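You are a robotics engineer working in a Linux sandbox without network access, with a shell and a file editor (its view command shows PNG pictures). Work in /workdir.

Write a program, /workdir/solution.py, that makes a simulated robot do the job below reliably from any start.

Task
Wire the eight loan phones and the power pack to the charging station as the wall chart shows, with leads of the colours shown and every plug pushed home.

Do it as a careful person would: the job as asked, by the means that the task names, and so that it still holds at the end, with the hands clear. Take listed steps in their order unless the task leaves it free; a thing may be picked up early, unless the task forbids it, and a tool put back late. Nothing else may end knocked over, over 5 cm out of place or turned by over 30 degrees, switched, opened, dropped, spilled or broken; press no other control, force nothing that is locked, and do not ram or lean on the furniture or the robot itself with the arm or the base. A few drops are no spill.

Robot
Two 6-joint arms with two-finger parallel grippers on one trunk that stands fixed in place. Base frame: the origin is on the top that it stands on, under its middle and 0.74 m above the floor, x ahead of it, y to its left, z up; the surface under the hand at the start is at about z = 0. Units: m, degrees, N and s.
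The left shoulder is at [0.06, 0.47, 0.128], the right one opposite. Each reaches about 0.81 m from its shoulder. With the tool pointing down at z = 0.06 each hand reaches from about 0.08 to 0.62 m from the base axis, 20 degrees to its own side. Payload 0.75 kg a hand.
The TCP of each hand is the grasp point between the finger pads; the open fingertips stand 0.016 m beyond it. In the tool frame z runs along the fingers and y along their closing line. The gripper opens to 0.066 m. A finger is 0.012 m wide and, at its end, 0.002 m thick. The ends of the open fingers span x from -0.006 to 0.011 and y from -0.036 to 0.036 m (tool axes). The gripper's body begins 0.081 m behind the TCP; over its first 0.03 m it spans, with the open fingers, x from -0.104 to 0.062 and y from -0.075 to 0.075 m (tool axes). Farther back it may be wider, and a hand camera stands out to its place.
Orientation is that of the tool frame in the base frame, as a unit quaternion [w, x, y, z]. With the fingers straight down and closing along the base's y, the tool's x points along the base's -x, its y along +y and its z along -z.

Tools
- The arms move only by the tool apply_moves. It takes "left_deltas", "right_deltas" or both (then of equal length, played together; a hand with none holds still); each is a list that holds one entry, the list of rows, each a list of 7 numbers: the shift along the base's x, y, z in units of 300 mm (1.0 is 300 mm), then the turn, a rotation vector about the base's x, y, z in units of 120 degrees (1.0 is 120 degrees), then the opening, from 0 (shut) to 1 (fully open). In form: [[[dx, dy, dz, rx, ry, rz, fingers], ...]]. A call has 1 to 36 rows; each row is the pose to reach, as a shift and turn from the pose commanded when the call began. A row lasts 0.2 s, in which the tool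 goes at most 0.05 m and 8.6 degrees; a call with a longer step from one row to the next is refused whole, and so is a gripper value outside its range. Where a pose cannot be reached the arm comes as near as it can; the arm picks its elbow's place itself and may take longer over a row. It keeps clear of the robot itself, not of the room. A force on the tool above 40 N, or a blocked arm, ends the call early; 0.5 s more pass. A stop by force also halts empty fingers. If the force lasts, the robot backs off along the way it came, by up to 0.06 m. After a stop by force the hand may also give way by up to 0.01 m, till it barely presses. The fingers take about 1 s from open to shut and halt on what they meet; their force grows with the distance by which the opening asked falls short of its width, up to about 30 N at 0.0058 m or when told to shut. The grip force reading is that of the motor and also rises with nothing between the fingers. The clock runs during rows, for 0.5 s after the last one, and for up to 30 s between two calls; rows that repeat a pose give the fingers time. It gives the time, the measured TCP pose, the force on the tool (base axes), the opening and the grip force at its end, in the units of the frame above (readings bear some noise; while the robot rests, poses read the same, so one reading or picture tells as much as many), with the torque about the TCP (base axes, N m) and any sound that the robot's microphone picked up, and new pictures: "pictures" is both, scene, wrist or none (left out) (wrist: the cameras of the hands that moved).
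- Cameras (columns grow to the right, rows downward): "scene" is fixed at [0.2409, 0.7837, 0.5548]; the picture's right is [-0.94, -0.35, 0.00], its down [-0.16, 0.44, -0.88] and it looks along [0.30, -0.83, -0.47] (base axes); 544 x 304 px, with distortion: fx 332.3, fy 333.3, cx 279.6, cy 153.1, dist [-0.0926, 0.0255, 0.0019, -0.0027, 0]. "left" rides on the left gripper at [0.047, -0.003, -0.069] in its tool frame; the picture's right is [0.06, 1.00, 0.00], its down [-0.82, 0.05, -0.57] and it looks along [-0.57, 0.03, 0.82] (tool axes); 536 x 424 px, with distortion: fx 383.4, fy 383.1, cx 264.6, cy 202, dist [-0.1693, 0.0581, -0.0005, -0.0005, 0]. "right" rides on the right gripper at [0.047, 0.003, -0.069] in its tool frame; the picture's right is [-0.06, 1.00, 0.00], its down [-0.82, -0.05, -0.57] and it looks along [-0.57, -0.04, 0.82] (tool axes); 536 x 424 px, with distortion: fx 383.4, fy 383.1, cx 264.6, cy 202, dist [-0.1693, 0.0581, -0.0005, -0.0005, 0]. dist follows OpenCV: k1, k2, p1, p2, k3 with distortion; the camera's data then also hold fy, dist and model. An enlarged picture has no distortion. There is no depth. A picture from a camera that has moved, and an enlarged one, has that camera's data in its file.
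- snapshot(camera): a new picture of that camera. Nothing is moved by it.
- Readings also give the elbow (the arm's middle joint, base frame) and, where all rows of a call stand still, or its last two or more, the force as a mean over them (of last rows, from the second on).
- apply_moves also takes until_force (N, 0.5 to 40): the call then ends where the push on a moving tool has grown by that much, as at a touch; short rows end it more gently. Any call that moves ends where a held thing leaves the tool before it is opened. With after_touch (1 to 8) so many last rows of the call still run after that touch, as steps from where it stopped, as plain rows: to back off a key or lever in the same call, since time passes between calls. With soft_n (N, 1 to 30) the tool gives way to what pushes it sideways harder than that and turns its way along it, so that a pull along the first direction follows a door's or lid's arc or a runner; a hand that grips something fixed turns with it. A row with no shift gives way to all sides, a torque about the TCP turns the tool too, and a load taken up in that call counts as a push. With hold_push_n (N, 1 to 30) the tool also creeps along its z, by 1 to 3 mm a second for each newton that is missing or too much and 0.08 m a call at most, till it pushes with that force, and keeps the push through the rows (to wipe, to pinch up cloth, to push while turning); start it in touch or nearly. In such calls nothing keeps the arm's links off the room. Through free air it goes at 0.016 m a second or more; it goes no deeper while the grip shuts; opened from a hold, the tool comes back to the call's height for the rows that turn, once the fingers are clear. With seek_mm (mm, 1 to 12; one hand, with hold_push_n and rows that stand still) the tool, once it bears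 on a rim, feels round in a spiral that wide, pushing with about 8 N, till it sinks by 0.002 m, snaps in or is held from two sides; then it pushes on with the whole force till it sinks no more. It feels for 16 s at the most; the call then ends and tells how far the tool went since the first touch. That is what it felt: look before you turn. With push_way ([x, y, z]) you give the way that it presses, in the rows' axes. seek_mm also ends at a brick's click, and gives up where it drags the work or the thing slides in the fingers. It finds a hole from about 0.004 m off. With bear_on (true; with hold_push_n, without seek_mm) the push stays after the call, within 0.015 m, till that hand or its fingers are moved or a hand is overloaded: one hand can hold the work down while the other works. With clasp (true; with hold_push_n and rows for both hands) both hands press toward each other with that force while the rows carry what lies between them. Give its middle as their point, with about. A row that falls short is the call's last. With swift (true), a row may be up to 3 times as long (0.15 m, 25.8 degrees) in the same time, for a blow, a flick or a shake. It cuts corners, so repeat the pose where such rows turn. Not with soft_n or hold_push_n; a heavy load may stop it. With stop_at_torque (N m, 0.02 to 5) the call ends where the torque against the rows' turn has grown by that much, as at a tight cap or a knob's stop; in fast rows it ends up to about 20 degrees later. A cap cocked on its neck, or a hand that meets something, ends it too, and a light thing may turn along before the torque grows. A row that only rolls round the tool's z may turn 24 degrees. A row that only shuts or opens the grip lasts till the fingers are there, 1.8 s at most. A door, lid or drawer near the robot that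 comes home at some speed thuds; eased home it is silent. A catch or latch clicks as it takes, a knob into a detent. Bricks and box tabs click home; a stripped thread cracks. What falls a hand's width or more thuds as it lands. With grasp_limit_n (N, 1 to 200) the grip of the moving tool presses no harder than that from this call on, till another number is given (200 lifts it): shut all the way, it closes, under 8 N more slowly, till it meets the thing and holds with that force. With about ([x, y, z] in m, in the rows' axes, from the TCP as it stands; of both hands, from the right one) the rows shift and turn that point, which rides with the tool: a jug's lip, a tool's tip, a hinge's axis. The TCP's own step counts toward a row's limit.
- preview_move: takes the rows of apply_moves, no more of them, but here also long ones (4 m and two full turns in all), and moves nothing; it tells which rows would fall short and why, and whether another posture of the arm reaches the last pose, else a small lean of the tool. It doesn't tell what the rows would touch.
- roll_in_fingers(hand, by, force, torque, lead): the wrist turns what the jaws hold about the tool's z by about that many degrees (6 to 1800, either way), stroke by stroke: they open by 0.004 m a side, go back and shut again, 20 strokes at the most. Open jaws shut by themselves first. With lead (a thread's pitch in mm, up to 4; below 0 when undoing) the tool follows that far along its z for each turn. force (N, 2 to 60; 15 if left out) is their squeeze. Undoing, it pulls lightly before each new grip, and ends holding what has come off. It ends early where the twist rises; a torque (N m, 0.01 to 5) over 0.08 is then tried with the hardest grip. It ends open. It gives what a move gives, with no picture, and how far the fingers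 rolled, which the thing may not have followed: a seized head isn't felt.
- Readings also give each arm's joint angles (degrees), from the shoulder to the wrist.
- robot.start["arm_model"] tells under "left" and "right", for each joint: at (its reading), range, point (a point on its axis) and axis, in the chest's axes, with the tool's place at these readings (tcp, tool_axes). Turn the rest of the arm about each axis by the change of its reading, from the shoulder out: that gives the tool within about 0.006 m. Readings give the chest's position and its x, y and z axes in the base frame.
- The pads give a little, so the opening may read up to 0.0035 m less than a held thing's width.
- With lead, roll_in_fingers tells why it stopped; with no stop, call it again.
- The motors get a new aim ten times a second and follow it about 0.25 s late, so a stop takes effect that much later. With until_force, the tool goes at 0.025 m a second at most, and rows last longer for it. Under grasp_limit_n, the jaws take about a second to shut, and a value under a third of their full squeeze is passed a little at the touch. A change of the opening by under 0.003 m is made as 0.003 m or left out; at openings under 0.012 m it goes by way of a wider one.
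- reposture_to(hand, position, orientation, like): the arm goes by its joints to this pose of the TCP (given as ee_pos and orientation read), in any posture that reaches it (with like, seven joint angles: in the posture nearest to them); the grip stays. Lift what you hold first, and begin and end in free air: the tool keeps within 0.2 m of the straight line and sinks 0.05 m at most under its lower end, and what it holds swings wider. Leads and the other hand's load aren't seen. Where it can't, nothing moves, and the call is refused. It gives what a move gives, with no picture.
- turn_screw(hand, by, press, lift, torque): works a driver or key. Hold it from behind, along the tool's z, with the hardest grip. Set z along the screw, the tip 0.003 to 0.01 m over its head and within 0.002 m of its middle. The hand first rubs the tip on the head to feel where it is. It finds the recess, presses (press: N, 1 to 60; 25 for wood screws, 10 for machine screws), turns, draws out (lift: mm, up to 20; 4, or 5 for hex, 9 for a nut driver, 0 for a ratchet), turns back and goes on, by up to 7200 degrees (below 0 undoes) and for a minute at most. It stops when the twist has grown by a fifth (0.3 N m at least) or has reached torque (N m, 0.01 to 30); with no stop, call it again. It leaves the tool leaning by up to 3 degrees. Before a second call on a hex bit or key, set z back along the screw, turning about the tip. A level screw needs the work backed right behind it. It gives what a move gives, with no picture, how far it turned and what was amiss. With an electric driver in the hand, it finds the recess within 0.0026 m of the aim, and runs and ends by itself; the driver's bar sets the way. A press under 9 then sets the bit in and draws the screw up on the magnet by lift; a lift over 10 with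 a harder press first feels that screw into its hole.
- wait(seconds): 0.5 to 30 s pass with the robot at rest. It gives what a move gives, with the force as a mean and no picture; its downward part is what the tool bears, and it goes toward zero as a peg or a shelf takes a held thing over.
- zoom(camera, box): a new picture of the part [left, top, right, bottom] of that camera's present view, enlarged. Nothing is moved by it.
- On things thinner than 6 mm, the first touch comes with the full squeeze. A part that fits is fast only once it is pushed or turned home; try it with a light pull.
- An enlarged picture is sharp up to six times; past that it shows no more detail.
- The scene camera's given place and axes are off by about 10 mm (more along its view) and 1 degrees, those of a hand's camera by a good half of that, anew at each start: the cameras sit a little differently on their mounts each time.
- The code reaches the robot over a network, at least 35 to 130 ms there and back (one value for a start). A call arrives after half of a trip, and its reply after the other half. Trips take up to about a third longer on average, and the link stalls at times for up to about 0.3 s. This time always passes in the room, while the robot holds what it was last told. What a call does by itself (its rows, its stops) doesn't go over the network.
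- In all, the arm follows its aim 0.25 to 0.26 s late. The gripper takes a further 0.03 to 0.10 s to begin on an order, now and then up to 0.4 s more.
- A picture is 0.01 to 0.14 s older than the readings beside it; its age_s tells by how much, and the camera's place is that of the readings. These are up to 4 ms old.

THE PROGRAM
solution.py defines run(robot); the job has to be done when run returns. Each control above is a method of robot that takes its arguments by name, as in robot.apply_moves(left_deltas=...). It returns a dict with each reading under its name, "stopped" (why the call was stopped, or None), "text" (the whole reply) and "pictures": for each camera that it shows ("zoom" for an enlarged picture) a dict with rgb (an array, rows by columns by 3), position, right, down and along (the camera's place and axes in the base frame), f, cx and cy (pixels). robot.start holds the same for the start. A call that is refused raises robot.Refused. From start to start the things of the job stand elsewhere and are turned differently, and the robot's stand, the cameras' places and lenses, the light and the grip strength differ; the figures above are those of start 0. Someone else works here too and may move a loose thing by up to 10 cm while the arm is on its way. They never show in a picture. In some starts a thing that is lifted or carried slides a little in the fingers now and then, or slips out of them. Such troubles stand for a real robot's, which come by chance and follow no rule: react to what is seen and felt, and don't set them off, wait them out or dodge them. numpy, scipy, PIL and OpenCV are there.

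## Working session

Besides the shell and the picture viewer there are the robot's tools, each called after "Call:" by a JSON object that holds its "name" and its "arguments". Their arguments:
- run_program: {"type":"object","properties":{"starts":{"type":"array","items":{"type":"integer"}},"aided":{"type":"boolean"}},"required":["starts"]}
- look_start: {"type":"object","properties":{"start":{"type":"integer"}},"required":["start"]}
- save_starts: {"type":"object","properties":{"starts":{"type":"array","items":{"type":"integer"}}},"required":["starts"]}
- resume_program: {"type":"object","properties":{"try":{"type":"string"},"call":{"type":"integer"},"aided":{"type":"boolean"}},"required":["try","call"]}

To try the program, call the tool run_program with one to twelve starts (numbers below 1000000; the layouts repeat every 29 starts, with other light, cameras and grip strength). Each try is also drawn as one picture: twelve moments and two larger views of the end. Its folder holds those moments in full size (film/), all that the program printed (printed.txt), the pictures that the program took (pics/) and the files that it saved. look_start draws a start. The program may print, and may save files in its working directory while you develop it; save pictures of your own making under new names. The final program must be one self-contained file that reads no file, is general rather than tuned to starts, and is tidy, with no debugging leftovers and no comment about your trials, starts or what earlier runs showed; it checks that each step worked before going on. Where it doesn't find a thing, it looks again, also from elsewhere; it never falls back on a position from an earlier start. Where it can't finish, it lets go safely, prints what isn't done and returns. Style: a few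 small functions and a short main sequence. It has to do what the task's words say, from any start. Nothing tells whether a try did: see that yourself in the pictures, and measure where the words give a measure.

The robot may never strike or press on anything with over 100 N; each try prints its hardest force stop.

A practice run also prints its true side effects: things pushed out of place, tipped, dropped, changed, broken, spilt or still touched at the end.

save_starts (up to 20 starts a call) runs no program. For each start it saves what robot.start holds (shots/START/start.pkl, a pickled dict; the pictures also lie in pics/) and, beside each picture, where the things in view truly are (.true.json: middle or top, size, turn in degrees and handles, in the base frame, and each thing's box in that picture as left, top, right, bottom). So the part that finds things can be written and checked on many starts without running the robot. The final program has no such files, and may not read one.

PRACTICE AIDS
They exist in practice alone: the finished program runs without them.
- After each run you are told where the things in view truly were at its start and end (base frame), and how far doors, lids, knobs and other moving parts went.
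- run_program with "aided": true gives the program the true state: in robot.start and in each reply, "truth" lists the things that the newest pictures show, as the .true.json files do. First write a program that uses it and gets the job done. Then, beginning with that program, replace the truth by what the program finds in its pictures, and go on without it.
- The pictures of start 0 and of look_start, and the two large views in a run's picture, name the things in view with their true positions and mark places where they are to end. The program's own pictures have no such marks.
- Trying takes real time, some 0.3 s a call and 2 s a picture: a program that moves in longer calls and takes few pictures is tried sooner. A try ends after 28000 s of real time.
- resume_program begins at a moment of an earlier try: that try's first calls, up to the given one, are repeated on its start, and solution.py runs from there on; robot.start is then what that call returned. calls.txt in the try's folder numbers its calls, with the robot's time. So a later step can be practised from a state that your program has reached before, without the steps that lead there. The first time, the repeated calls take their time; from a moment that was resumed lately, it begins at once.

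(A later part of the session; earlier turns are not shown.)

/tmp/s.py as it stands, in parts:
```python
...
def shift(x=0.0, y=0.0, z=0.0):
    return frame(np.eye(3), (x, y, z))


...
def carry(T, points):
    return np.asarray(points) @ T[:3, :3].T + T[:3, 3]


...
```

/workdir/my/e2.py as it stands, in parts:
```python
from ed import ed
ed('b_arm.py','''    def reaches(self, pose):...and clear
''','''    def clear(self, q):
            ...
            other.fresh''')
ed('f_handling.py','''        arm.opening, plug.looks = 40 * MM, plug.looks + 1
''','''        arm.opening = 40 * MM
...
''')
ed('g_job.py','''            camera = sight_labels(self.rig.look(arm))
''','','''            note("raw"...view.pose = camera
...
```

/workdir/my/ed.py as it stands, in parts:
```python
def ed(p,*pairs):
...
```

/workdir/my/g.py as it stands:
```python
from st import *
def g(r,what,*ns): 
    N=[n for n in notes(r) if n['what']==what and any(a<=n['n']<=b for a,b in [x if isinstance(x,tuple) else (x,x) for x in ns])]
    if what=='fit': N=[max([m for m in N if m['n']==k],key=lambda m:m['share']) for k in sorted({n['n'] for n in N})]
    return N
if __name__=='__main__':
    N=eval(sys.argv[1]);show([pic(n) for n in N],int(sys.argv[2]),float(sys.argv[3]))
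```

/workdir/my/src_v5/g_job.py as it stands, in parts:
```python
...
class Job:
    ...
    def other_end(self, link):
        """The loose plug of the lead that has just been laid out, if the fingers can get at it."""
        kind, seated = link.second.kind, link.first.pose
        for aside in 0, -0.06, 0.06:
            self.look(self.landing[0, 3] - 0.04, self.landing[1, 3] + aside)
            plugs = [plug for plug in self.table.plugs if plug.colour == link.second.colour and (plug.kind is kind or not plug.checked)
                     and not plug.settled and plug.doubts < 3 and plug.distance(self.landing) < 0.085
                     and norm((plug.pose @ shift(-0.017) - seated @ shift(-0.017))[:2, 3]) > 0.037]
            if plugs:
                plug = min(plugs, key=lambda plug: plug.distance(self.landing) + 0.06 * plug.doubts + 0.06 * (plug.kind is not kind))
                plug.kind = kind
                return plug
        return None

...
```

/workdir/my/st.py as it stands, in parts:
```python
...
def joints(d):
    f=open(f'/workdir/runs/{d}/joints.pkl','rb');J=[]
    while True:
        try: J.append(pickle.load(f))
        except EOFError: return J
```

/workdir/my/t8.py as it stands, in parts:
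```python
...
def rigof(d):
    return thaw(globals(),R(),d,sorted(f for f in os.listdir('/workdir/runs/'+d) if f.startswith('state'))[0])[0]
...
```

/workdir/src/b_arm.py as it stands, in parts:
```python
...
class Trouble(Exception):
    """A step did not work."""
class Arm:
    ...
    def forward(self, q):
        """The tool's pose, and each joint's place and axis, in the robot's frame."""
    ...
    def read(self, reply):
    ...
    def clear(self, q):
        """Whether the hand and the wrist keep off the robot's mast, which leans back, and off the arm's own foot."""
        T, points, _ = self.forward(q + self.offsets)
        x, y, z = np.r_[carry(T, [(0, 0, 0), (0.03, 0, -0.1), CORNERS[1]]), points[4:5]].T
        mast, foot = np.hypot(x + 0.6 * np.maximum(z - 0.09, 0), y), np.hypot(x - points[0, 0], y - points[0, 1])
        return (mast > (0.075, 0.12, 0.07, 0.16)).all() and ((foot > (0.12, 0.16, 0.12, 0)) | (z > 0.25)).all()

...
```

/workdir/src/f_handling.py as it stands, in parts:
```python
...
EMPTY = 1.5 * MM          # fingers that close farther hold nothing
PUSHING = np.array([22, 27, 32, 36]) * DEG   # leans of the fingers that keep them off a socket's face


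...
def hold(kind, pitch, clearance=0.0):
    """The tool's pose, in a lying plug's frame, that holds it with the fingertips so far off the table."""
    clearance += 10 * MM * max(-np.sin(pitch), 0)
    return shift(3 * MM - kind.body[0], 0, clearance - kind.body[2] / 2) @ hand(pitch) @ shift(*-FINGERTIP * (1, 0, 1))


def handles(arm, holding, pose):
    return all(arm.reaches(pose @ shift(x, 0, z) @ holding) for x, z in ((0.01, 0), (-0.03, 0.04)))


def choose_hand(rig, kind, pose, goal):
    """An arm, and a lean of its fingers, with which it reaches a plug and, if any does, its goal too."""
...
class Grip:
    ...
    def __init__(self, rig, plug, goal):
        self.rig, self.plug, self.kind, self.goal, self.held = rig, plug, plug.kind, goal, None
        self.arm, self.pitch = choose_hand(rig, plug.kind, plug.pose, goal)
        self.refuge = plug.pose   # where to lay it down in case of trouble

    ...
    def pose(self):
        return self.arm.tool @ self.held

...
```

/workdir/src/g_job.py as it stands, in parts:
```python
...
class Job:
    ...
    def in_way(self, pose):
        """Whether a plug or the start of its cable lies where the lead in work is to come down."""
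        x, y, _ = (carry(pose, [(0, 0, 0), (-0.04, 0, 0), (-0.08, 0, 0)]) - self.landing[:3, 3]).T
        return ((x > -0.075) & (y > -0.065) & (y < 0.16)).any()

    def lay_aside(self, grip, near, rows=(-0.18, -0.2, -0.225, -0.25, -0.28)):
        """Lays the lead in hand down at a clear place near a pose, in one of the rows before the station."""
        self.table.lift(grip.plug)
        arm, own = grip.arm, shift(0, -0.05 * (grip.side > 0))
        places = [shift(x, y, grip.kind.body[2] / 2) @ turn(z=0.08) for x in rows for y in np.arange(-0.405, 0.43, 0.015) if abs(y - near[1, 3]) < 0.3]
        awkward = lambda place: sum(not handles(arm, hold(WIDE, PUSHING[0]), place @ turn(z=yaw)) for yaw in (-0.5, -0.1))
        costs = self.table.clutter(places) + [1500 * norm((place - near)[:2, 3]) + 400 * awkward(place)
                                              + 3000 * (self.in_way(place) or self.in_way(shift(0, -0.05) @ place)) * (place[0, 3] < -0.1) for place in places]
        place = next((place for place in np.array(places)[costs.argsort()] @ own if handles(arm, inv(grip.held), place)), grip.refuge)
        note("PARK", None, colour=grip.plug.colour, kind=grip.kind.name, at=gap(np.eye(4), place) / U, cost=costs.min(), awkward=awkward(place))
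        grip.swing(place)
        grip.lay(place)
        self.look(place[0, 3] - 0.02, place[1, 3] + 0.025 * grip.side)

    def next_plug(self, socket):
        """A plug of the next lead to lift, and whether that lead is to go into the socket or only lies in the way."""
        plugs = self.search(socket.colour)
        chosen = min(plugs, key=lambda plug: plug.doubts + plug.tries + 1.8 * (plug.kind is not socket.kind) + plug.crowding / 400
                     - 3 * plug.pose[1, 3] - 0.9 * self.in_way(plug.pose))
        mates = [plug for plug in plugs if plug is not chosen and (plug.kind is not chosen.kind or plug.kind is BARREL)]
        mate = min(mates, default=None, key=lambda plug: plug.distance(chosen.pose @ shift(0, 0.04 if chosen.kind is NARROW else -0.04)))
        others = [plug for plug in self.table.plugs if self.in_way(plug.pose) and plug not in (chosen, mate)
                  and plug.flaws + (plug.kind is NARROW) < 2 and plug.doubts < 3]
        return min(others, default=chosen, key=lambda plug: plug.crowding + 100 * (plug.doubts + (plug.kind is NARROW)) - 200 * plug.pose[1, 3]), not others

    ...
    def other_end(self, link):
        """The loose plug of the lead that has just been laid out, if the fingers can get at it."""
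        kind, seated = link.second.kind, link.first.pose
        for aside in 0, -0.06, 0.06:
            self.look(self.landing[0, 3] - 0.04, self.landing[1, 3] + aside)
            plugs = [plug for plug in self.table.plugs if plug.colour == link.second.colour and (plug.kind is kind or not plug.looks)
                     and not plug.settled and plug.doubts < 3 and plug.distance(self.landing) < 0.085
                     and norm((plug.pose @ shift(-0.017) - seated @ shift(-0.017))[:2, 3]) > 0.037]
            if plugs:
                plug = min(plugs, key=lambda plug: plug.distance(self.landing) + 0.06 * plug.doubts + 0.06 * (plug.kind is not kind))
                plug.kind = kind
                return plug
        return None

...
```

```bash
cd /workdir/src; cat c_station.py d_plugs.py; cd ../my; cat build.py devsol.py s.sh l.sh ed.py
```

```text
# ---------------------------------------------------------------- the station, and calibrating the arms on it
# All poses are in the station's frame: origin on the table under port 5, x into the station, y to the left.

BAYS = range(1, 9)
PORT = (19, 11), lambda u, v: -block(u, v, 13.2, 5.6)
SOCKET = (16, 9), lambda u, v: 0.4 * block(u, v, 10.9, 5.1) - 1.4 * block(u, v, 9.5, 3.7)
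SLOT = (11, 5.2), lambda u, v: -block(u, v, 9.5, 3.7)
JACK = (14, 12), lambda u, v: -disc(u, v, 6.5)
VOLTS = (18, 8), lambda u, v: -lettering(u, v, "5V", 13.2, 6, 12)
LABEL = (39, 25), lambda u, v: block(u, v, 30, 15.5) - 0.35 * block(u, v, 25, 8)


def numeral(bay, scale=1):
    return (23 * scale, 23 * scale), lambda u, v: lettering(u, v, str(bay), 12 * scale, 17.5 * scale)


def at_bay(bay, x, y, z):
    return shift(x * MM, ((5 - bay) * 68 + y) * MM, z * MM)


def port_pose(bay):
    return at_bay(bay, 0, 0, 28)


def phone_pose(bay):
    return at_bay(bay, 49.95, 0, 67.6)


DC_IN = at_bay(8, 0, -58, 28)
MARKS = [(DC_IN @ UPRIGHT, JACK)] + [mark for bay in BAYS for mark in (
    (port_pose(bay) @ UPRIGHT, PORT), (phone_pose(bay) @ UPRIGHT, SOCKET),
    (at_bay(bay, 0.43, 0.66, 10.25) @ UPRIGHT, VOLTS), (at_bay(bay, 90.45, 0, 75.2) @ LYING, LABEL))]


def spot_marks(view, marks, reach):
    """The place and the pixel of each mark that shows."""
    return [(plane[:3, 3], view.project(point)) for plane, mark in marks for point, score in [spot(view, plane, mark, reach)] if score > 0.61]


def fit_camera(view, prior, points, pixels, sigma, scale):
    """Moves a view's pose so that the points fall on their pixels; gives the misses and the covariance."""
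    miss = lambda x: (view.project(points, prior @ twist(x)) - pixels).ravel() / 0.3
    x, spread = solve(miss, gap(np.eye(4), inv(prior) @ view.pose), sigma, np.geomspace(scale * 8, scale, 6))
    view.pose = prior @ twist(x)
    return norm(miss(x).reshape(-1, 2), axis=1) * 0.3, spread


def find_numerals(view):
    """Sets a view's pose, and its arm's stand, roughly by the row of numerals on the station's top."""
    step, best = 1.25 * MM, (0, None)
    patterns = [numeral(bay)[1](*grid((23, 23), step / MM)) for bay in BAYS]
    for yaw in np.arange(-20, 21, 4) * DEG:
        plane = shift(0.42, 0, 0.046) @ turn(z=yaw) @ LYING
        patch = view.flat(view.grey, plane, (1.0, 0.5), step)
        votes = sum(np.roll(ndimage.maximum_filter(np.maximum(correlate(patch, pattern) - 0.5, 0), (9, 15)),
                            round((5 - bay) * 68 * MM / step), 1) for bay, pattern in zip(BAYS, patterns))
        votes = cv2.GaussianBlur(votes, (0, 0), 2)
        if votes.max() > best[0]:
            v, u = (np.unravel_index(votes.argmax(), votes.shape) - np.array(votes.shape) // 2) * step
            best = votes.max(), plane @ shift(u, v) @ inv(LYING) @ shift(-0.0136, 0, -0.046)
    if best[0] < 0.45:
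        return False
    view.pose, view.arm.stand = inv(best[1]) @ view.pose, inv(best[1])
    seen = spot_marks(view, [(at_bay(bay, 13.6, 0.3, 46) @ LYING, numeral(bay)) for bay in BAYS], 14 * MM)
    if len(seen) >= 2:
        fit_camera(view, view.pose, *map(np.array, zip(*seen)), [0.004] * 3 + [0.005] * 3, 10)
    return len(seen) >= 2


def sight_station(view, reaches):
    """Finds the camera's pose from the station's marks and adds it to the arm's sights."""
    prior = view.pose
    for reach in reaches:
        seen = spot_marks(view, MARKS, reach * MM)
        if len(seen) < 5:
            return False
        miss, spread = fit_camera(view, prior, *map(np.array, zip(*seen)), [0.01] * 3 + [0.05] * 3, reach / 2)
    if (miss < 1).sum() < max(5, 0.6 * len(seen)):
        return False
    spread = spread + np.diag([0.25 * MM] * 3 + [0.05 * DEG] * 3) ** 2
    view.arm.sights.append((view.q, view.pose, inv(np.linalg.cholesky(spread))))
    return True


def sight_fingertips(views):
    """Finds the corners of the open fingers, which stay dark in all views of one camera."""
    light = np.max([view.grey / np.percentile(view.grey, 90) for view in views], 0)
    parts, corners = ndimage.label(ndimage.binary_opening(light < 0.55))[0], []
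    for side, edge in ((1, parts[:, 0]), (-1, parts[:, -1])):
        v, u = np.nonzero(parts == np.bincount(edge)[1:].argmax() + 1)
        tip = (side * u - v).argmax()
        corners.append((u[tip], v[tip]))
    corners = cv2.cornerSubPix(np.minimum(light, 0.8), np.float32(corners), (9, 9), (2, 2), (3, 20, 0.01))
    views[0].arm.fingertips = corners


def calibrate(arm):
    """Fits the joint offsets, the camera's mount and the arm's base to all that its camera has seen."""
    def misses(error):
        arm.correct(error)
        parts = [weight @ gap(np.eye(4), inv(arm.tool_at(q) @ arm.camera) @ seen) for q, seen, weight in arm.sights]
        if arm.fingertips is not None:
            parts += list((arm.sight.project([FINGERTIP * (1, -1, 1), FINGERTIP], arm.camera) - arm.fingertips) / 0.7)
        return np.concatenate(parts)

    sigma = np.r_[np.array([1, 1, 1, 3, 2, 3]) * DEG, [5 * MM] * 3, [0.6 * DEG] * 3, 0.2, 0.2, 3 * MM, 0.004, 0.004, 0.3]
    arm.correct(solve(misses, arm.error, sigma, [100, 10, 3])[0])


def find_station(rig):
    for x, y, pitch in ((0.24, 0.15, 0), (0.3, 0.13, 10), (0.2, 0.2, -10)):
        lost = [arm for arm in rig.arms if not arm.sights]
        rig.move({arm: [shift(x, arm.side * y, 0.19) @ hand(pitch * DEG)] for arm in lost})
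        for arm in lost:
            if find_numerals(view := rig.look(arm)) and sight_station(view, (12, 5, 2)):
                calibrate(arm)
        if all(arm.sights for arm in rig.arms):
            return
    raise Trouble("the charging station was not found")


def survey_station(rig):
    """Finds the station and calibrates both arms by looking at it from several sides."""
    find_station(rig)
    views = []
    for x, y_left, y_right, z, yaw, pitch, roll in (
            (-70, 230, -50, 135, -22, 5, 8), (-110, 240, -70, 85, 0, 30, 0), (-60, 170, -150, 125, 22, 25, -10),
            (-85, 40, -240, 75, 0, 18, 0), (-170, 30, -250, 65, 20, 20, 0), (-80, 90, -200, 140, 15, 30, 12),
            (-80, 140, -140, 80, -20, 0, 0), (-170, 280, -40, 65, -25, 20, 0), (-160, 200, -180, 65, 5, 25, 0)):
        rig.move({arm: [shift(x * MM, y * MM, z * MM) @ turn(z=yaw * DEG) @ turn(x=roll * DEG) @ hand(pitch * DEG)]
                  for arm, y in zip(rig.arms, (y_left, y_right))})
        for arm in rig.arms:
            views.append(rig.look(arm))
            if sight_station(views[-1], (10, 4, 2)):
                calibrate(arm)
    for arm in rig.arms:
        sight_fingertips([view for view in views if view.arm is arm])
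        calibrate(arm)


# ---------------------------------------------------------------- the wall chart and the power pack

RING = (14, 14), lambda u, v: disc(u, v, 8) - disc(u, v, 6.6)


def colour_shares(rgb, white):
    """How far each cell of a flat picture stands out from its grey ground as red, black or white.

    White is that share lighter than the ground."""
    ground = cv2.medianBlur(rgb.astype("B"), 51) + np.float32(1)
    r, g, b = np.moveaxis(rgb / ground, -1, 0)
    shade = cv2.medianBlur(np.where(b < 0.7, ground[..., 2] - 1, rgb[..., 2]).astype("B"), 7)   # the ground with its shadows
    shade = cv2.morphologyEx(shade, cv2.MORPH_OPEN, cv2.getStructuringElement(cv2.MORPH_ELLIPSE, (27, 27))) + np.float32(1)
    shade = np.minimum(shade, ground[..., 2])
    shares = {"red": (r - g) / 0.7, "white": (rgb[..., 2] / shade - 1) / np.clip(1.2 * (255 / shade - 1), 0.1, white),
              "black": (0.9 - np.maximum(r, 1.3 * r - 0.3 * g)) / 0.55}
    return {colour: np.clip(2 * share - 0.5, 0, 1) for colour, share in shares.items()}


def find_chart(views):
    """The chart's pose from its row of numerals: origin at the 5, axes as the station's."""
    chart = shift(0.296, -0.02, 0.126)
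    for reach in (70 * MM, 20 * MM):
        seen = [(view, bay, view.project(point)) for view in views for bay in BAYS
                for point, score in [spot(view, chart @ at_bay(bay, 0, 0, 0) @ UPRIGHT, numeral(bay, 2.5), reach)] if score > 0.6]
        if len(seen) < 5:
            return None
        miss = lambda x: np.concatenate([view.project((chart @ twist(x) @ at_bay(bay, 0, 0, 0))[:3, 3]) - pixel for view, bay, pixel in seen])
        chart = chart @ twist(solve(miss, np.zeros(6), [0.05, 0.05, 0.02, 0.003, 0.003, 0.1], [30, 10, 5, 2, 2])[0])
    return chart


def hues(views, poses):
    """The colour at each pose, from the view that has it nearest to its middle."""
    colours = []
    for pose in poses:
        view = min(views, key=lambda view: abs(view.project(pose[:3, 3]) - view.centre)[0])
        colours.append(np.log(np.median(view.flat(view.rgb, pose, (0.03, 0.01), MM), axis=(0, 1)) + 20))
    return np.array(colours) - np.mean(colours, axis=0)


def trace_chart(views, chart):
    """For each port: the bay of the phone that the chart joins to it, the line's colour and how much of the line shows."""
    colours, along = ("red", "white"), np.linspace(0.05, 0.95, 40)
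    shown = np.zeros((2, 8, 8, len(along)))
    for view in views:
        band = view.flat(view.rgb, chart @ shift(z=0.096) @ UPRIGHT, (0.641, 0.081), MM)
        board = cv2.erode(cv2.medianBlur(band[..., 0].astype("B"), 15), np.ones((21, 21))) > 0.4 * band[..., 0].max()
        shares = {colour: cv2.dilate(share * board, np.ones((5, 7))) for colour, share in colour_shares(band, 0.25).items()}
        for k, port, box in np.ndindex(2, 8, 8):
            line = np.c_[322 + 67.5 * (box - 4 + (port - box) * along), 40 + 71 * (along - 0.5)]
            shown[k, port, box] = np.maximum(shown[k, port, box], sample(shares[colours[k]], line[None])[0])
    shown = shown.mean(3)
    boxes = hues(views, [chart @ at_bay(bay, 0, 0, 168) @ UPRIGHT for bay in BAYS])
    phones = hues(views, [at_bay(bay, 130, 0, 75) @ LYING for bay in BAYS])
    bays = linear_sum_assignment(norm(boxes[:, None] - phones, axis=2))[1] + 1
    return [(int(bays[box]), colours[shown[:, port, box].argmax()], shown[:, port, box].max())
            for port, box in zip(*linear_sum_assignment(-shown.max(0)))]


def read_chart(rig):
    for aside, z in ((0, 0.19), (-0.03, 0.2), (0.03, 0.18)):
        rig.move({arm: [shift(-0.08, y + aside, z) @ hand(45 * DEG)] for arm, y in zip(rig.arms, (0.15, -0.12))})
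        views = [rig.look(arm) for arm in rig.arms]
        if (chart := find_chart(views)) is not None:
            lines = trace_chart(views, chart)
            note("chart", None, text=str([(a, b, round(c, 2).item()) for a, b, c in lines]))
            if min(shown for _, _, shown in lines) > 0.55:
                return [(port, bay, colour) for port, (bay, colour, _) in zip(BAYS, lines)]
    raise Trouble("the wall chart could not be read")


def sight_pack(view):
    """The pose of the pack's socket, found by the yellow lettering above it; None if it does not show."""
    u, v = grid((0.32, 0.24), MM / 2)
    r, g, b = np.moveaxis(view.flat(view.rgb, shift(0, -0.415, 0.047), (0.32, 0.24), MM / 2), -1, 0)
    yellow = (g > 1.5 * b + 10) & (r > 1.5 * b + 10)
    words, count = ndimage.label(cv2.dilate(yellow.astype("B"), np.ones((21, 21))))
    for word in range(1, count + 1):
        points = np.c_[u[yellow & (words == word)], v[yellow & (words == word)] - 0.415]
        if len(points) > 100:
            spread, axes = np.linalg.eigh(np.cov(points.T))
            facing = turn(z=np.arctan(axes[1, 0] / axes[0, 0]))
            point, score = spot(view, shift(*points.mean(0), 0.028) @ facing @ UPRIGHT, RING, 6 * MM)
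            if 0.012 < spread[1] ** 0.5 < 0.017 and score > 0.5:
                return shift(*view.at_height(point, 0.028)) @ facing
    return None


def find_pack(rig):
    arm = rig.right
    rig.make_room(arm)
    arm.opening = OPEN
    for x, y in ((-0.07, -0.365), (-0.12, -0.43), (-0.02, -0.41), (-0.15, -0.35)):
        rig.move({arm: [arm.raised(), shift(x, y, 0.15) @ hand(10 * DEG)]})
        socket = sight_pack(view := rig.look(arm))
        note("pack", view, at=None if socket is None else gap(np.eye(4), socket) / U)
        if socket is not None:
            return socket
    raise Trouble("the power pack was not found")


# ---------------------------------------------------------------- plugs
# A plug's frame: origin on its axis where the metal pin leaves the body, x along the pin.

class Kind:
    """A plug's shape: the sizes of its body and pin and the radius of the body's edges, in millimetres."""

    def __init__(self, name, body, pin, radius):
        self.name, self.body, self.pin, self.radius = name, np.array(body) * MM, np.array(pin) * MM, radius * MM
        signs = np.array(list(itertools.product((-1, 1), repeat=3)))
        ways = np.array([way / norm(way) for way in itertools.product(range(4), repeat=3) if max(way) == 3])
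        corners = signs[:, None] * (self.body / 2 + radius * MM * (ways - 1))
        self.middle = np.array([-self.body[0] / 2, 0, 0])
        self.solid = corners.reshape(-1, 3) + self.middle


WIDE = Kind("wide", (24.9, 15.95, 8.8), (9, 12, 4.5), 1.8)
NARROW = Kind("narrow", (23, 12.45, 7.25), (6.6, 8.3, 2.5), 1.8)
BARREL = Kind("barrel", (25.6, 10.1, 10.1), (10, 5.5, 5.5), 4)


def tone(rgb, colour):
    """An image in which leads of this colour are lighter than all around them."""
    r, g, b = np.moveaxis(rgb, -1, 0)
    return {"red": r - g, "white": np.minimum(g, b), "black": -60 * np.log(r + g + b + 15)}[colour]


def outline(view, pose, kind, gripped=False, count=100):
    """Points of a plug's body along its outline in a view, but for what the fingers cover, and the normals there."""
    pixels = view.project(carry(pose, kind.solid))
    hull = cv2.convexHull(pixels.astype("f"), returnPoints=False).ravel()
    hull = np.r_[hull, hull[0]]
    sides = np.diff(pixels[hull], axis=0)
    run = np.r_[0, norm(sides, axis=1).cumsum()]
    at = (np.arange(count) + 0.5) * run[-1] / count
    points, sides = np.array([np.interp(at, run, c) for c in kind.solid[hull].T]).T, sides[np.searchsorted(run, at) - 1]
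    bare = ~(gripped & (abs(points - kind.middle)[:, 0] < kind.body[0] / 2 - kind.radius - 0.7 * MM))
    return points[bare], (sides[:, ::-1] * (1, -1) / norm(sides, axis=1)[:, None])[bare]


def fit_outline(view, colour, kind, prior, sigma, reach, gripped=False):
    """Moves a plug's pose, by up to reach millimetres, till its outline lies on a view's sharp edges.

    Also gives the share of the outline that does."""
    unit = view.focal[0] * MM / norm(prior[:3, 3] - view.pose[:3, 3])   # pixels to the millimetre
    blur = lambda width: cv2.GaussianBlur(tone(view.rgb, colour), (0, 0), width * unit)
    coarse, fine = [np.dstack(np.gradient(blur(0.8) - blur(width))[::-1]) * unit for width in (0.3, 0.15)]
    slides = np.dstack(grid((2 * reach, 2 * reach), 0.4)).reshape(-1, 2)

    def slide(pose):
        points, normals = outline(view, pose, kind, gripped)
        pixels = view.project(carry(pose, points)) + unit * slides[:, None]
        scores = np.sqrt(np.clip((sample(coarse, pixels) * normals).sum(2), 0, 40)).mean(1)
        return scores.max(), points, pixels[scores.argmax()]

    def settle(tilt):
        score, points, pixels = max((slide(prior @ turn(y=tilt * sigma[4], z=yaw * sigma[5])) for yaw in range(-2, 3)), key=FIRST)
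        x = solve(lambda x: (view.project(carry(prior @ twist(x), points)) - pixels).ravel() / unit, np.zeros(6), sigma, [9, 9])[0]
        for span in 1.5, 1, 0.6:
            points, normals = outline(view, prior @ twist(x), kind, gripped)
            pixels, steps = view.project(carry(prior @ twist(x), points)), np.arange(-span, span, 0.02)
            fall = (sample(fine, pixels[:, None] + unit * steps[:, None] * normals[:, None]) * normals[:, None]).sum(2)
            fall = ndimage.gaussian_filter1d(fall, 4, axis=1)
            fall = abs(fall) if colour == "black" else fall   # shadows and fingers can be darker still
            found, sharp = steps[fall.argmax(1)], (fall.max(1) > 15) & view.inside(pixels, span * unit)
            miss = lambda x: (((view.project(carry(prior @ twist(x), points)) - pixels) * normals).sum(1) / unit - found) * sharp / 0.12
            x = solve(miss, x, sigma, span * np.array([3, 2, 1.5]))[0]
        share = (sharp & (abs(miss(x)) < 2)).mean()
        return share * score * (1 - 0.01 * norm(x / sigma) ** 2), prior @ twist(x), share

    return max(map(settle, range(-3, 4)), key=FIRST)[1:]
import glob,re,sys
s=''.join(open(f).read() for f in sorted(glob.glob('/workdir/src/*.py')))
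s=''.join(l for l in s.splitlines(True) if not re.match(r'\s*note\(',l))
assert 'note(' not in s
open(sys.argv[1] if len(sys.argv)>1 else '/workdir/solution.py','w').write(s);compile(s,'s','exec');print(len(s.splitlines()),'lines')
import sys;sys.path.insert(0,'/workdir/my')
from dev import *;load(globals())
main=run
def run(robot):
    robot=Rec(robot)
    try: main(robot)
    except RuntimeError as e: print(e)
    except Exception: traceback.print_exc(file=sys.stdout,limit=-3)
    robot.save()
#!/bin/bash
for d in /workdir/runs/$1*; do echo -n "== $(basename $d | sed 's/.*start//'): "; grep "${2:-TROUBLE\|pop\|REGRIP\|RESEAT\|UNPLUG\|thud}" $d/out.txt | sed 's/ [0-9]*s / /; s/TROUBLE //; s/\([0-9]\)\.[0-9]*/\1/g; s/  */ /g; s/colour=//; s/kind=//; s/text=//; s/name=//; s/the phone in //; s/reply heard: //; s/ plug lies where one was seen//; s/the plug had to be laid down again/relay/; s/a move was cut short/cut/; s/the plug has shifted in the fingers/shifted/; s/the plug did not go into/not in/' | cut -c1-${3:-45} | head -${4:-40} | tr '\n' ';'; echo; done
#!/bin/bash
# l.sh DIR from to [exclude]
grep -v "${4:-fit\|table\|aloft\|push \|sight\|checkpoint}" /workdir/runs/$1/out.txt | awk "\$1>=${2:-0} && \$1<=${3:-99999}" | python -c "
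import sys,re
for l in sys.stdin:
    l=re.sub(r'-?\d+\.\d+',lambda m:('%.1f' if abs(float(m[0]))<10 else '%.0f')%float(m[0]),l)
    l=re.sub(r'(colour|kind|text|name|at|miss|off|inhand)=|the phone in | \d+s(?= )|\.(?=[ \]])','',l);l=re.sub(r' +',' ',l).replace('[ ','[').replace(' ]',']')
    print(l.strip()[:100])
"
def ed(p,*pairs):
    p=p if p.startswith('/') else '/workdir/src/'+p
    s=open(p).read()
    for a,b in zip(pairs[::2],pairs[1::2]):
        if '...' in a and a not in s:
            x,y=a.split('...');i=s.index(x);j=s.index(y,i+len(x))+len(y);assert s.count(x)==1,x;s=s[:i]+b+s[j:]
        else:
            assert s.count(a)==1,(s.count(a),a);s=s.replace(a,b)
    open(p,'w').write(s)
```

```bash
cd /workdir/my; python - <<'E'
from ed import ed
ed('g_job.py','not plug.looks','not plug.checked')
E
cat > lint.py <<'E'
import ast,glob,builtins,symtable,re
s=''.join(open(f).read() for f in sorted(glob.glob('/workdir/src/*.py')))
t=ast.parse(s)
defined=set();used={}
for n in ast.walk(t):
    if isinstance(n,(ast.FunctionDef,ast.ClassDef)): defined.add(n.name)
    if isinstance(n,ast.ClassDef):
        for m in n.body:
            if isinstance(m,ast.AnnAssign): defined.add(m.target.id)
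            if isinstance(m,ast.Assign):
                for x in ast.walk(m.targets[0]):
                    if isinstance(x,ast.Name): defined.add(x.id)
    if isinstance(n,ast.Attribute):
        if isinstance(n.ctx,ast.Store): defined.add(n.attr)
        else:
            r=n
            while isinstance(r,ast.Attribute): r=r.value
            if not(isinstance(r,ast.Name) and r.id in('np','cv2','ndimage','itertools','Rotation','contextlib','dataclasses','functools','operator')): used[n.attr]=n.lineno
import numpy as np
ok=set(dir(np.ndarray))|set(dir(dict))|set(dir(list))|set(dir(set))|set(dir(str))
print('attrs?',{k:v for k,v in used.items() if k not in defined and k not in ok})
top=symtable.symtable(s,'s','exec');g={x.get_name() for x in top.get_symbols() if x.is_assigned() or x.is_imported() or x.is_namespace()}
refs=set()
def walk(tb):
    for x in tb.get_symbols():
        if x.is_referenced(): refs.add(x.get_name())
        if x.is_global() and x.is_referenced() and x.get_name() not in g and not hasattr(builtins,x.get_name()) and x.get_name() not in('note','U'): print('name?',tb.get_name(),x.get_name())
    for c in tb.get_children(): walk(c)
walk(top)
print('unused',sorted((g-refs)|{d for d in defined if d not in used and d not in refs and not d.startswith('__')}))
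E
python lint.py; bash l.sh 036_start22 40 110
```

```text
attrs? {'random': 150, 'as_matrix': 260, 'Refused': 341, 'as_rotvec': 41, 'start': 336}
unused ['LABEL', 'SOCKET', 'VOLTS']
54 lies [-57 238 3.6 0.1 0.3 5.9] pitch=22 arm=left crowding=16
55 first [-0.0 0.6 -0.1 0.3 -0.1 -0.1] force=[-0.7 -3.4 6.3]
55 down [-0.0 0.6 -0.1 0.3 -0.1 -0.1]
56 grasp width=15 [3 0 1.4] lean=22
56 PARK red wide [-180 255 4.4 0 0 4.6] cost=285 awkward=0
68 lies [-49 356 4.3 0.0 0.9 7.9] pitch=22 arm=left crowding=1.6
69 reply left hand out of reach, approached as far as the arm can: row 11 (row 11: the arm would mee
69 TROUBLE a move was cut short
92 lies [-49 356 4.1 -0.0 0.9 7.8] pitch=22 arm=left crowding=1.6
93 reply left hand out of reach, approached as far as the arm can: row 12 (row 12: the arm would mee
93 TROUBLE a move was cut short
```

```bash
cd /workdir/my; grep -n "out of reach" ../runs/036_start22/out.txt | cut -c1-600; cat t3.py; cat t8.py; grep -n "LABEL\|VOLTS" ../src/*.py | cut -c1-120; sed -n 66,72p ../runs/036_start22/calls.txt | cut -c1-200
```

```text
23:69 99s    reply text=left hand out of reach, approached as far as the arm can: row 11 (row 11: the arm would meet the robot's body; short by 0.005 m and 0.0 degrees)
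36:93 134s    reply text=left hand out of reach, approached as far as the arm can: row 12 (row 12: the arm would meet the robot's body; short by 0.003 m and 0.0 degrees)
from st import *
d=sys.argv[1];a,b=int(sys.argv[2]),int(sys.argv[3])
f=open(f'/workdir/runs/{d}/joints.pkl','rb');J=[]
while True:
    try: J.append(pickle.load(f))
    except EOFError: break
L=pickle.load(open(f'/workdir/runs/{d}/log.pkl','rb'))
for j in J:
    if a<=j['n']<=b:
        r=L[j['n']-(J[-1]['n']-max(i for i,x in enumerate(L) if x[0]=='apply_moves'))][2]
        print(j['n'],j['arm'],j['who'][-2],len(j['aims']),'q',j['q']/DEG,'aim-q',(j['aims'][-1]-j['q'])/DEG,'F',r[j['arm']+'_ft_force'],j['ok'])
from st import *
class R:
    class Refused(Exception): pass
def rigof(d):
    return thaw(globals(),R(),d,sorted(f for f in os.listdir('/workdir/runs/'+d) if f.startswith('state'))[0])[0]
if __name__=='__main__':
  for d,ns in ('035_start7',(378,379,416,417,418)),('035_start22',(319,320,407,439,470,502)):
    rig=rigof(d)
    for j in joints(d):
        if j['n'] in ns:
            a=getattr(rig,j['arm']);T,P,_=a.forward(j['q']);T0=a.forward(j['q0'])[0];T1=a.forward(j['aims'][-1])[0]
            f=lambda x:np.round(x/MM).astype(int)
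            print(j['n'],j['arm'][0],j['who'][-3:-1],'from',f(T0[:3,3]),'to',f(T1[:3,3]),'at',f(T[:3,3]),'cam',f(carry(T,(.075,0,-.07))),'wrist',f(P[4]),'elbow',f(P[2]),'x',np.round(T[:3,0],1))
../src/c_station.py:11:VOLTS = (18, 8), lambda u, v: -lettering(u, v, "5V", 13.2, 6, 12)
../src/c_station.py:12:LABEL = (39, 25), lambda u, v: block(u, v, 30, 15.5) - 0.35 * block(u, v, 25, 8)
../src/c_station.py:34:    (at_bay(bay, 0.43, 0.66, 10.25) @ UPRIGHT, VOLTS), (at_bay(bay, 90.45, 0, 75.2) @ LYING, LABE
66 90.6 s snapshot
67 94.7 s apply_moves
68 94.8 s zoom
69 98.6 s apply_moves
70 99.4 s apply_moves
71 102.1 s apply_moves
72 102.9 s apply_moves
```

```bash
cd /workdir/my; cat > t13.py <<'E'
from t8 import *
d='036_start22';rig=rigof(d)
f=lambda x:np.round(np.array(x)/MM).astype(int)
a=rig.left
print(f(a.points[:3]), f(a.base[:3,3]), a.limits/DEG)
for j in joints(d):
    if j['n'] in (55,67,69,93) and j['arm']=='left':
        for q in j['q'],j['aims'][-1]:
            T,P,_=a.forward(q)
            pts=np.r_[carry(T, [(0, 0, 0), (0.03, 0, -0.1), CORNERS[1]]), P[3:5]]
            print(j['n'],np.round(q/DEG),'tcp',f(T[:3,3]),'cam',f(carry(T,CORNERS[0])),'wrist',f(P[4]),'foot d',f(np.hypot(*(pts-P[0])[:,:2].T)),a.clear(q))
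E
python t13.py
```

```text
[[ 60 470  80]
 [ 60 470 128]
 [136 377 409]] [-275   22   -2] [[-175.  175.]
 [-104.   70.]
 [   2.  178.]
 [-175.  175.]
 [-105.  126.]
 [-175.  175.]]
55 [ 77.   1. 137. -33.  45. 108.] tcp [194 222  19] cam [102 211  46] wrist [118 211 203] foot d [282 266 312 199 266] True
55 [ 77.   2. 137. -33.  45. 108.] tcp [193 226  14] cam [102 213  41] wrist [119 212 199] foot d [278 264 311 200 265] True
67 [ 74. -26. 153. -27.  55. 104.] tcp [178 332  58] cam [ 88 311  85] wrist [104 315 243] foot d [181 162 219  82 161] True
67 [ 74. -25. 154. -28.  54. 104.] tcp [178 336  51] cam [ 89 314  78] wrist [105 315 235] foot d [178 160 219  84 161] True
69 [ 66. -19. 157. -34.  42. 100.] tcp [198 339  24] cam [107 324  51] wrist [123 325 209] foot d [190 160 237  91 158] True
69 [ 66. -18. 158. -35.  40. 102.] tcp [197 342  16] cam [106 327  43] wrist [124 327 201] foot d [187 158 235  93 157] False
93 [ 66. -20. 157. -34.  42. 101.] tcp [199 340  24] cam [107 325  51] wrist [123 327 209] foot d [190 159 236  89 157] True
93 [ 66. -18. 158. -35.  40. 102.] tcp [197 342  16] cam [106 327  43] wrist [124 326 201] foot d [187 158 235  93 157] False
```

```bash
cd /workdir/my; for s in 8 23 27 14; do echo "== $s"; bash l.sh 036_start$s 40 120 "fit\|table\|aloft\|push \|sight\|checkpoint\|first\|down\|grasp\|peck"; done; cat t1.py; grep table ../runs/036_start8/out.txt | cut -c1-20 | tr '\n' ' '
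```

```text
== 8
54 lies [-53 238 3.8 -0.1 0.7 13] pitch=22 arm=left crowding=37
56 PARK red wide [-225 165 4.4 0 0 4.6] cost=578 awkward=0
71 lies [-125 279 3.5 -0.5 1.4 35] pitch=22 arm=left crowding=8.2
73 PARK white narrow [-221 220 3.6 0 0 4.6] cost=158 awkward=0
88 lies [-38 150 4.3 0.0 0.9 -13] pitch=22 arm=left crowding=8.6
99 reply heard: snap
99 SEATED port 1
== 23
54 lies [-44 234 3.7 0.0 0.3 -7.7] pitch=22 arm=left crowding=17
56 PARK red wide [-180 285 4.4 0 0 4.6] cost=286 awkward=0
69 lies [-61 319 3.4 0.1 1.4 -12] pitch=22 arm=left crowding=0.1
71 PARK white narrow [-196 160 3.6 0 0 4.6] cost=447 awkward=0
86 lies [-29 155 4.4 0.0 0.9 4.5] pitch=22 arm=left crowding=1.5
97 reply heard: snap
97 SEATED port 1
== 27
54 lies [-109 229 3.7 0.0 0.6 1.6] pitch=22 arm=left crowding=25
56 PARK red wide [-180 270 4.4 0 0 4.6] cost=230 awkward=0
68 lies [-38 330 4.4 0.1 1.5 -12] pitch=22 arm=left crowding=0.3
70 PARK white narrow [-246 145 3.6 0 0 4.6] cost=671 awkward=0
85 lies [-54 159 4.7 0.1 1.1 -17] pitch=22 arm=left crowding=14
95 reply heard: snap
95 SEATED port 1
== 14
54 lies [-69 242 3.6 -0.1 0.7 10] pitch=22 arm=left crowding=14
56 PARK red wide [-225 105 4.4 0 0 4.6] cost=616 awkward=0
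71 lies [-45 340 4.4 -0 1.1 -12] pitch=22 arm=left crowding=9.9
83 reply heard: snap
83 SEATED port 1
from st import *
import time
ims=[]
def each(d):
    f=open(f'/workdir/runs/{d}/notes.pkl','rb')
    while True:
        try: n=pickle.load(f)
        except Exception: return
        if n['view']: o=View.__new__(View);o.__dict__.update(n['view']);n['view']=o
        yield n
solids=[box((-36, 200), (-510, 306), (0, 47)), box((45, 200), (-245, 306), (0, 76))]
if __name__=='__main__':
  for d,ns in eval(sys.argv[1]):
    for n in each(d):
        if n['n']>max(ns): break
        if n['what']=='table' and n['n'] in ns:
            T=Table();t=time.time();T.update(fl(n['view']),solids);n['_plugs']=[(p.colour,p.kind.name,p.pose,p.doubts) for p in T.plugs];ims.append(pic(n))
            print(n['n'],round(time.time()-t,1),[(p.colour[0]+p.kind.name[0],int(p.crowding),p.spots[0]) for p in T.plugs if p.crowding>60])
  show(ims,5,.55)
39 37s table 41 39s table 43 42s table 46 47s table 48 49s table 50 51s table 52 53s table 67 86s table 69 88s table 84 123s table 86 125s table 105 163s table 
```

```bash
cd /workdir/my; python g.py "g('036_start8','table',(50,69,86))+g('036_start27','table',(50,66,83))+g('036_start14','table',(50,69))" 4 .6; grep "fit" ../runs/036_start27/out.txt | sed -n 1,6p | cut -c1-60;  grep "fit" ../runs/036_start23/out.txt | sed -n 1,6p | sed 's/pose=.*share/share/' | cut -c1-80
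```

```text
54 57s fit colour=red kind=wide share=0.92
54 57s fit colour=red kind=narrow share=0.58
68 90s fit colour=white kind=wide share=0.52
68 90s fit colour=white kind=narrow share=0.91
85 126s fit colour=white kind=wide share=0.92
85 126s fit colour=white kind=narrow share=0.57
54 55s fit colour=red kind=wide share=0.92
54 55s fit colour=red kind=narrow share=0.57
69 89s fit colour=white kind=wide share=0.52
69 89s fit colour=white kind=narrow share=0.91
86 125s fit colour=white kind=wide share=0.92
86 125s fit colour=white kind=narrow share=0.59Traceback (most recent call last):
  File "/workdir/my/g.py", line 7, in <module>
    N=eval(sys.argv[1]);show([pic(n) for n in N],int(sys.argv[2]),float(sys.argv[3]))
  File "<string>", line 1, in <module>
  File "/workdir/my/g.py", line 3, in g
    N=[n for n in notes(r) if n['what']==what and any(a<=n['n']<=b for a,b in [x if isinstance(x,tuple) else (x,x) for x in ns])]
                                                  ~~~^^^^^^^^^^^^^^^^^^^^^^^^^^^^^^^^^^^^^^^^^^^^^^^^^^^^^^^^^^^^^^^^^^^^^^^^^^^
  File "/workdir/my/g.py", line 3, in <genexpr>
    N=[n for n in notes(r) if n['what']==what and any(a<=n['n']<=b for a,b in [x if isinstance(x,tuple) else (x,x) for x in ns])]
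                                                                       ^^^
ValueError: too many values to unpack (expected 2)
```

View /workdir/my/m.png

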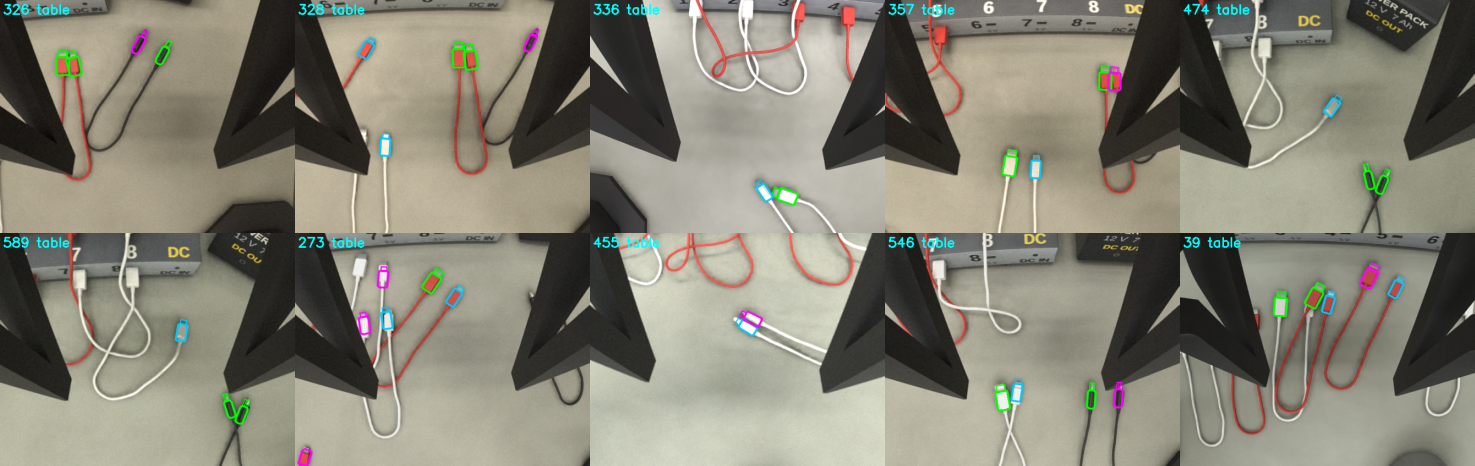

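```bash
cd /workdir/my; python g.py "g('036_start8','table',50,69)+g('036_start27','table',50,52,66)+g('036_start23','table',(50,52))" 4 .6
```

```text
(no output)
```

View /workdir/my/m.png

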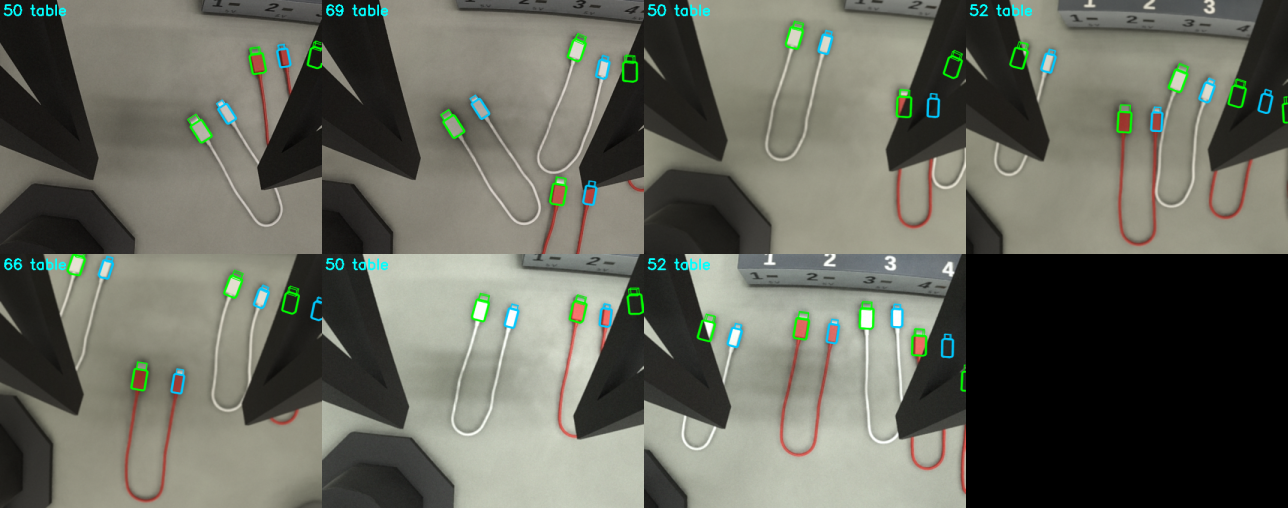

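```bash
cd /workdir/my; python - <<'E'
from ed import ed
ed('g_job.py','- 3 * plug.pose[1, 3] - 0.9 * self.in_way(plug.pose))','- 3 * plug.pose[1, 3] - 0.9 * self.lead_in_way(plug.pose))',
'''    def lay_aside(''','''    def lead_in_way(self, pose):
        """The same for both plugs of a lead, by its left one."""
        return self.in_way(pose) or self.in_way(pose @ shift(0, -0.045))

    def lay_aside(''',
'(self.in_way(place) or self.in_way(shift(0, -0.05) @ place))','self.lead_in_way(place)')
ed('b_arm.py','foot > (0.12, 0.16, 0.12, 0)','foot > (0.12, 0.17, 0.12, 0)')
ed('f_handling.py','def choose_hand(rig, kind, pose, goal):...raise Trouble("a plug is out of both arms\' reach")','''def choose_hand(rig, plug, goal):
    """An arm, and a lean of its fingers, with which it reaches a plug and, if any does, its goal too; upright after tries in vain."""
    choices = [((plug.pose, goal), PUSHING), ((plug.pose,), PUSHING), ((plug.pose,), LIFTING)]
    for poses, pitches in choices[::-1] if plug.tries % 4 == 3 else choices:
        for arm in sorted(rig.arms, key=lambda arm: max(norm(pose[:3, 3] - arm.shoulder) for pose in poses)):
            for pitch in pitches:
                if all(handles(arm, hold(plug.kind, pitch), pose) for pose in poses):
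                    return arm, pitch
    raise Trouble("a plug is out of both arms' reach")''',
'choose_hand(rig, plug.kind, plug.pose, goal)','choose_hand(rig, plug, goal)',
'''PUSHING = np.array([22, 27, 32, 36]) * DEG   # leans of the fingers that keep them off a socket's face
''','''PUSHING = np.array([22, 27, 32, 36]) * DEG        # leans of the fingers that keep them off a socket's face,
LIFTING = np.array([11, 0, -11, -23, -34]) * DEG  # and others that only do for moving a lead
''')
E
python lint.py; cp devsol.py ../solution.py
```

```text
attrs? {'random': 150, 'as_matrix': 260, 'Refused': 341, 'as_rotvec': 41, 'start': 336}
unused ['LABEL', 'SOCKET', 'VOLTS']
```

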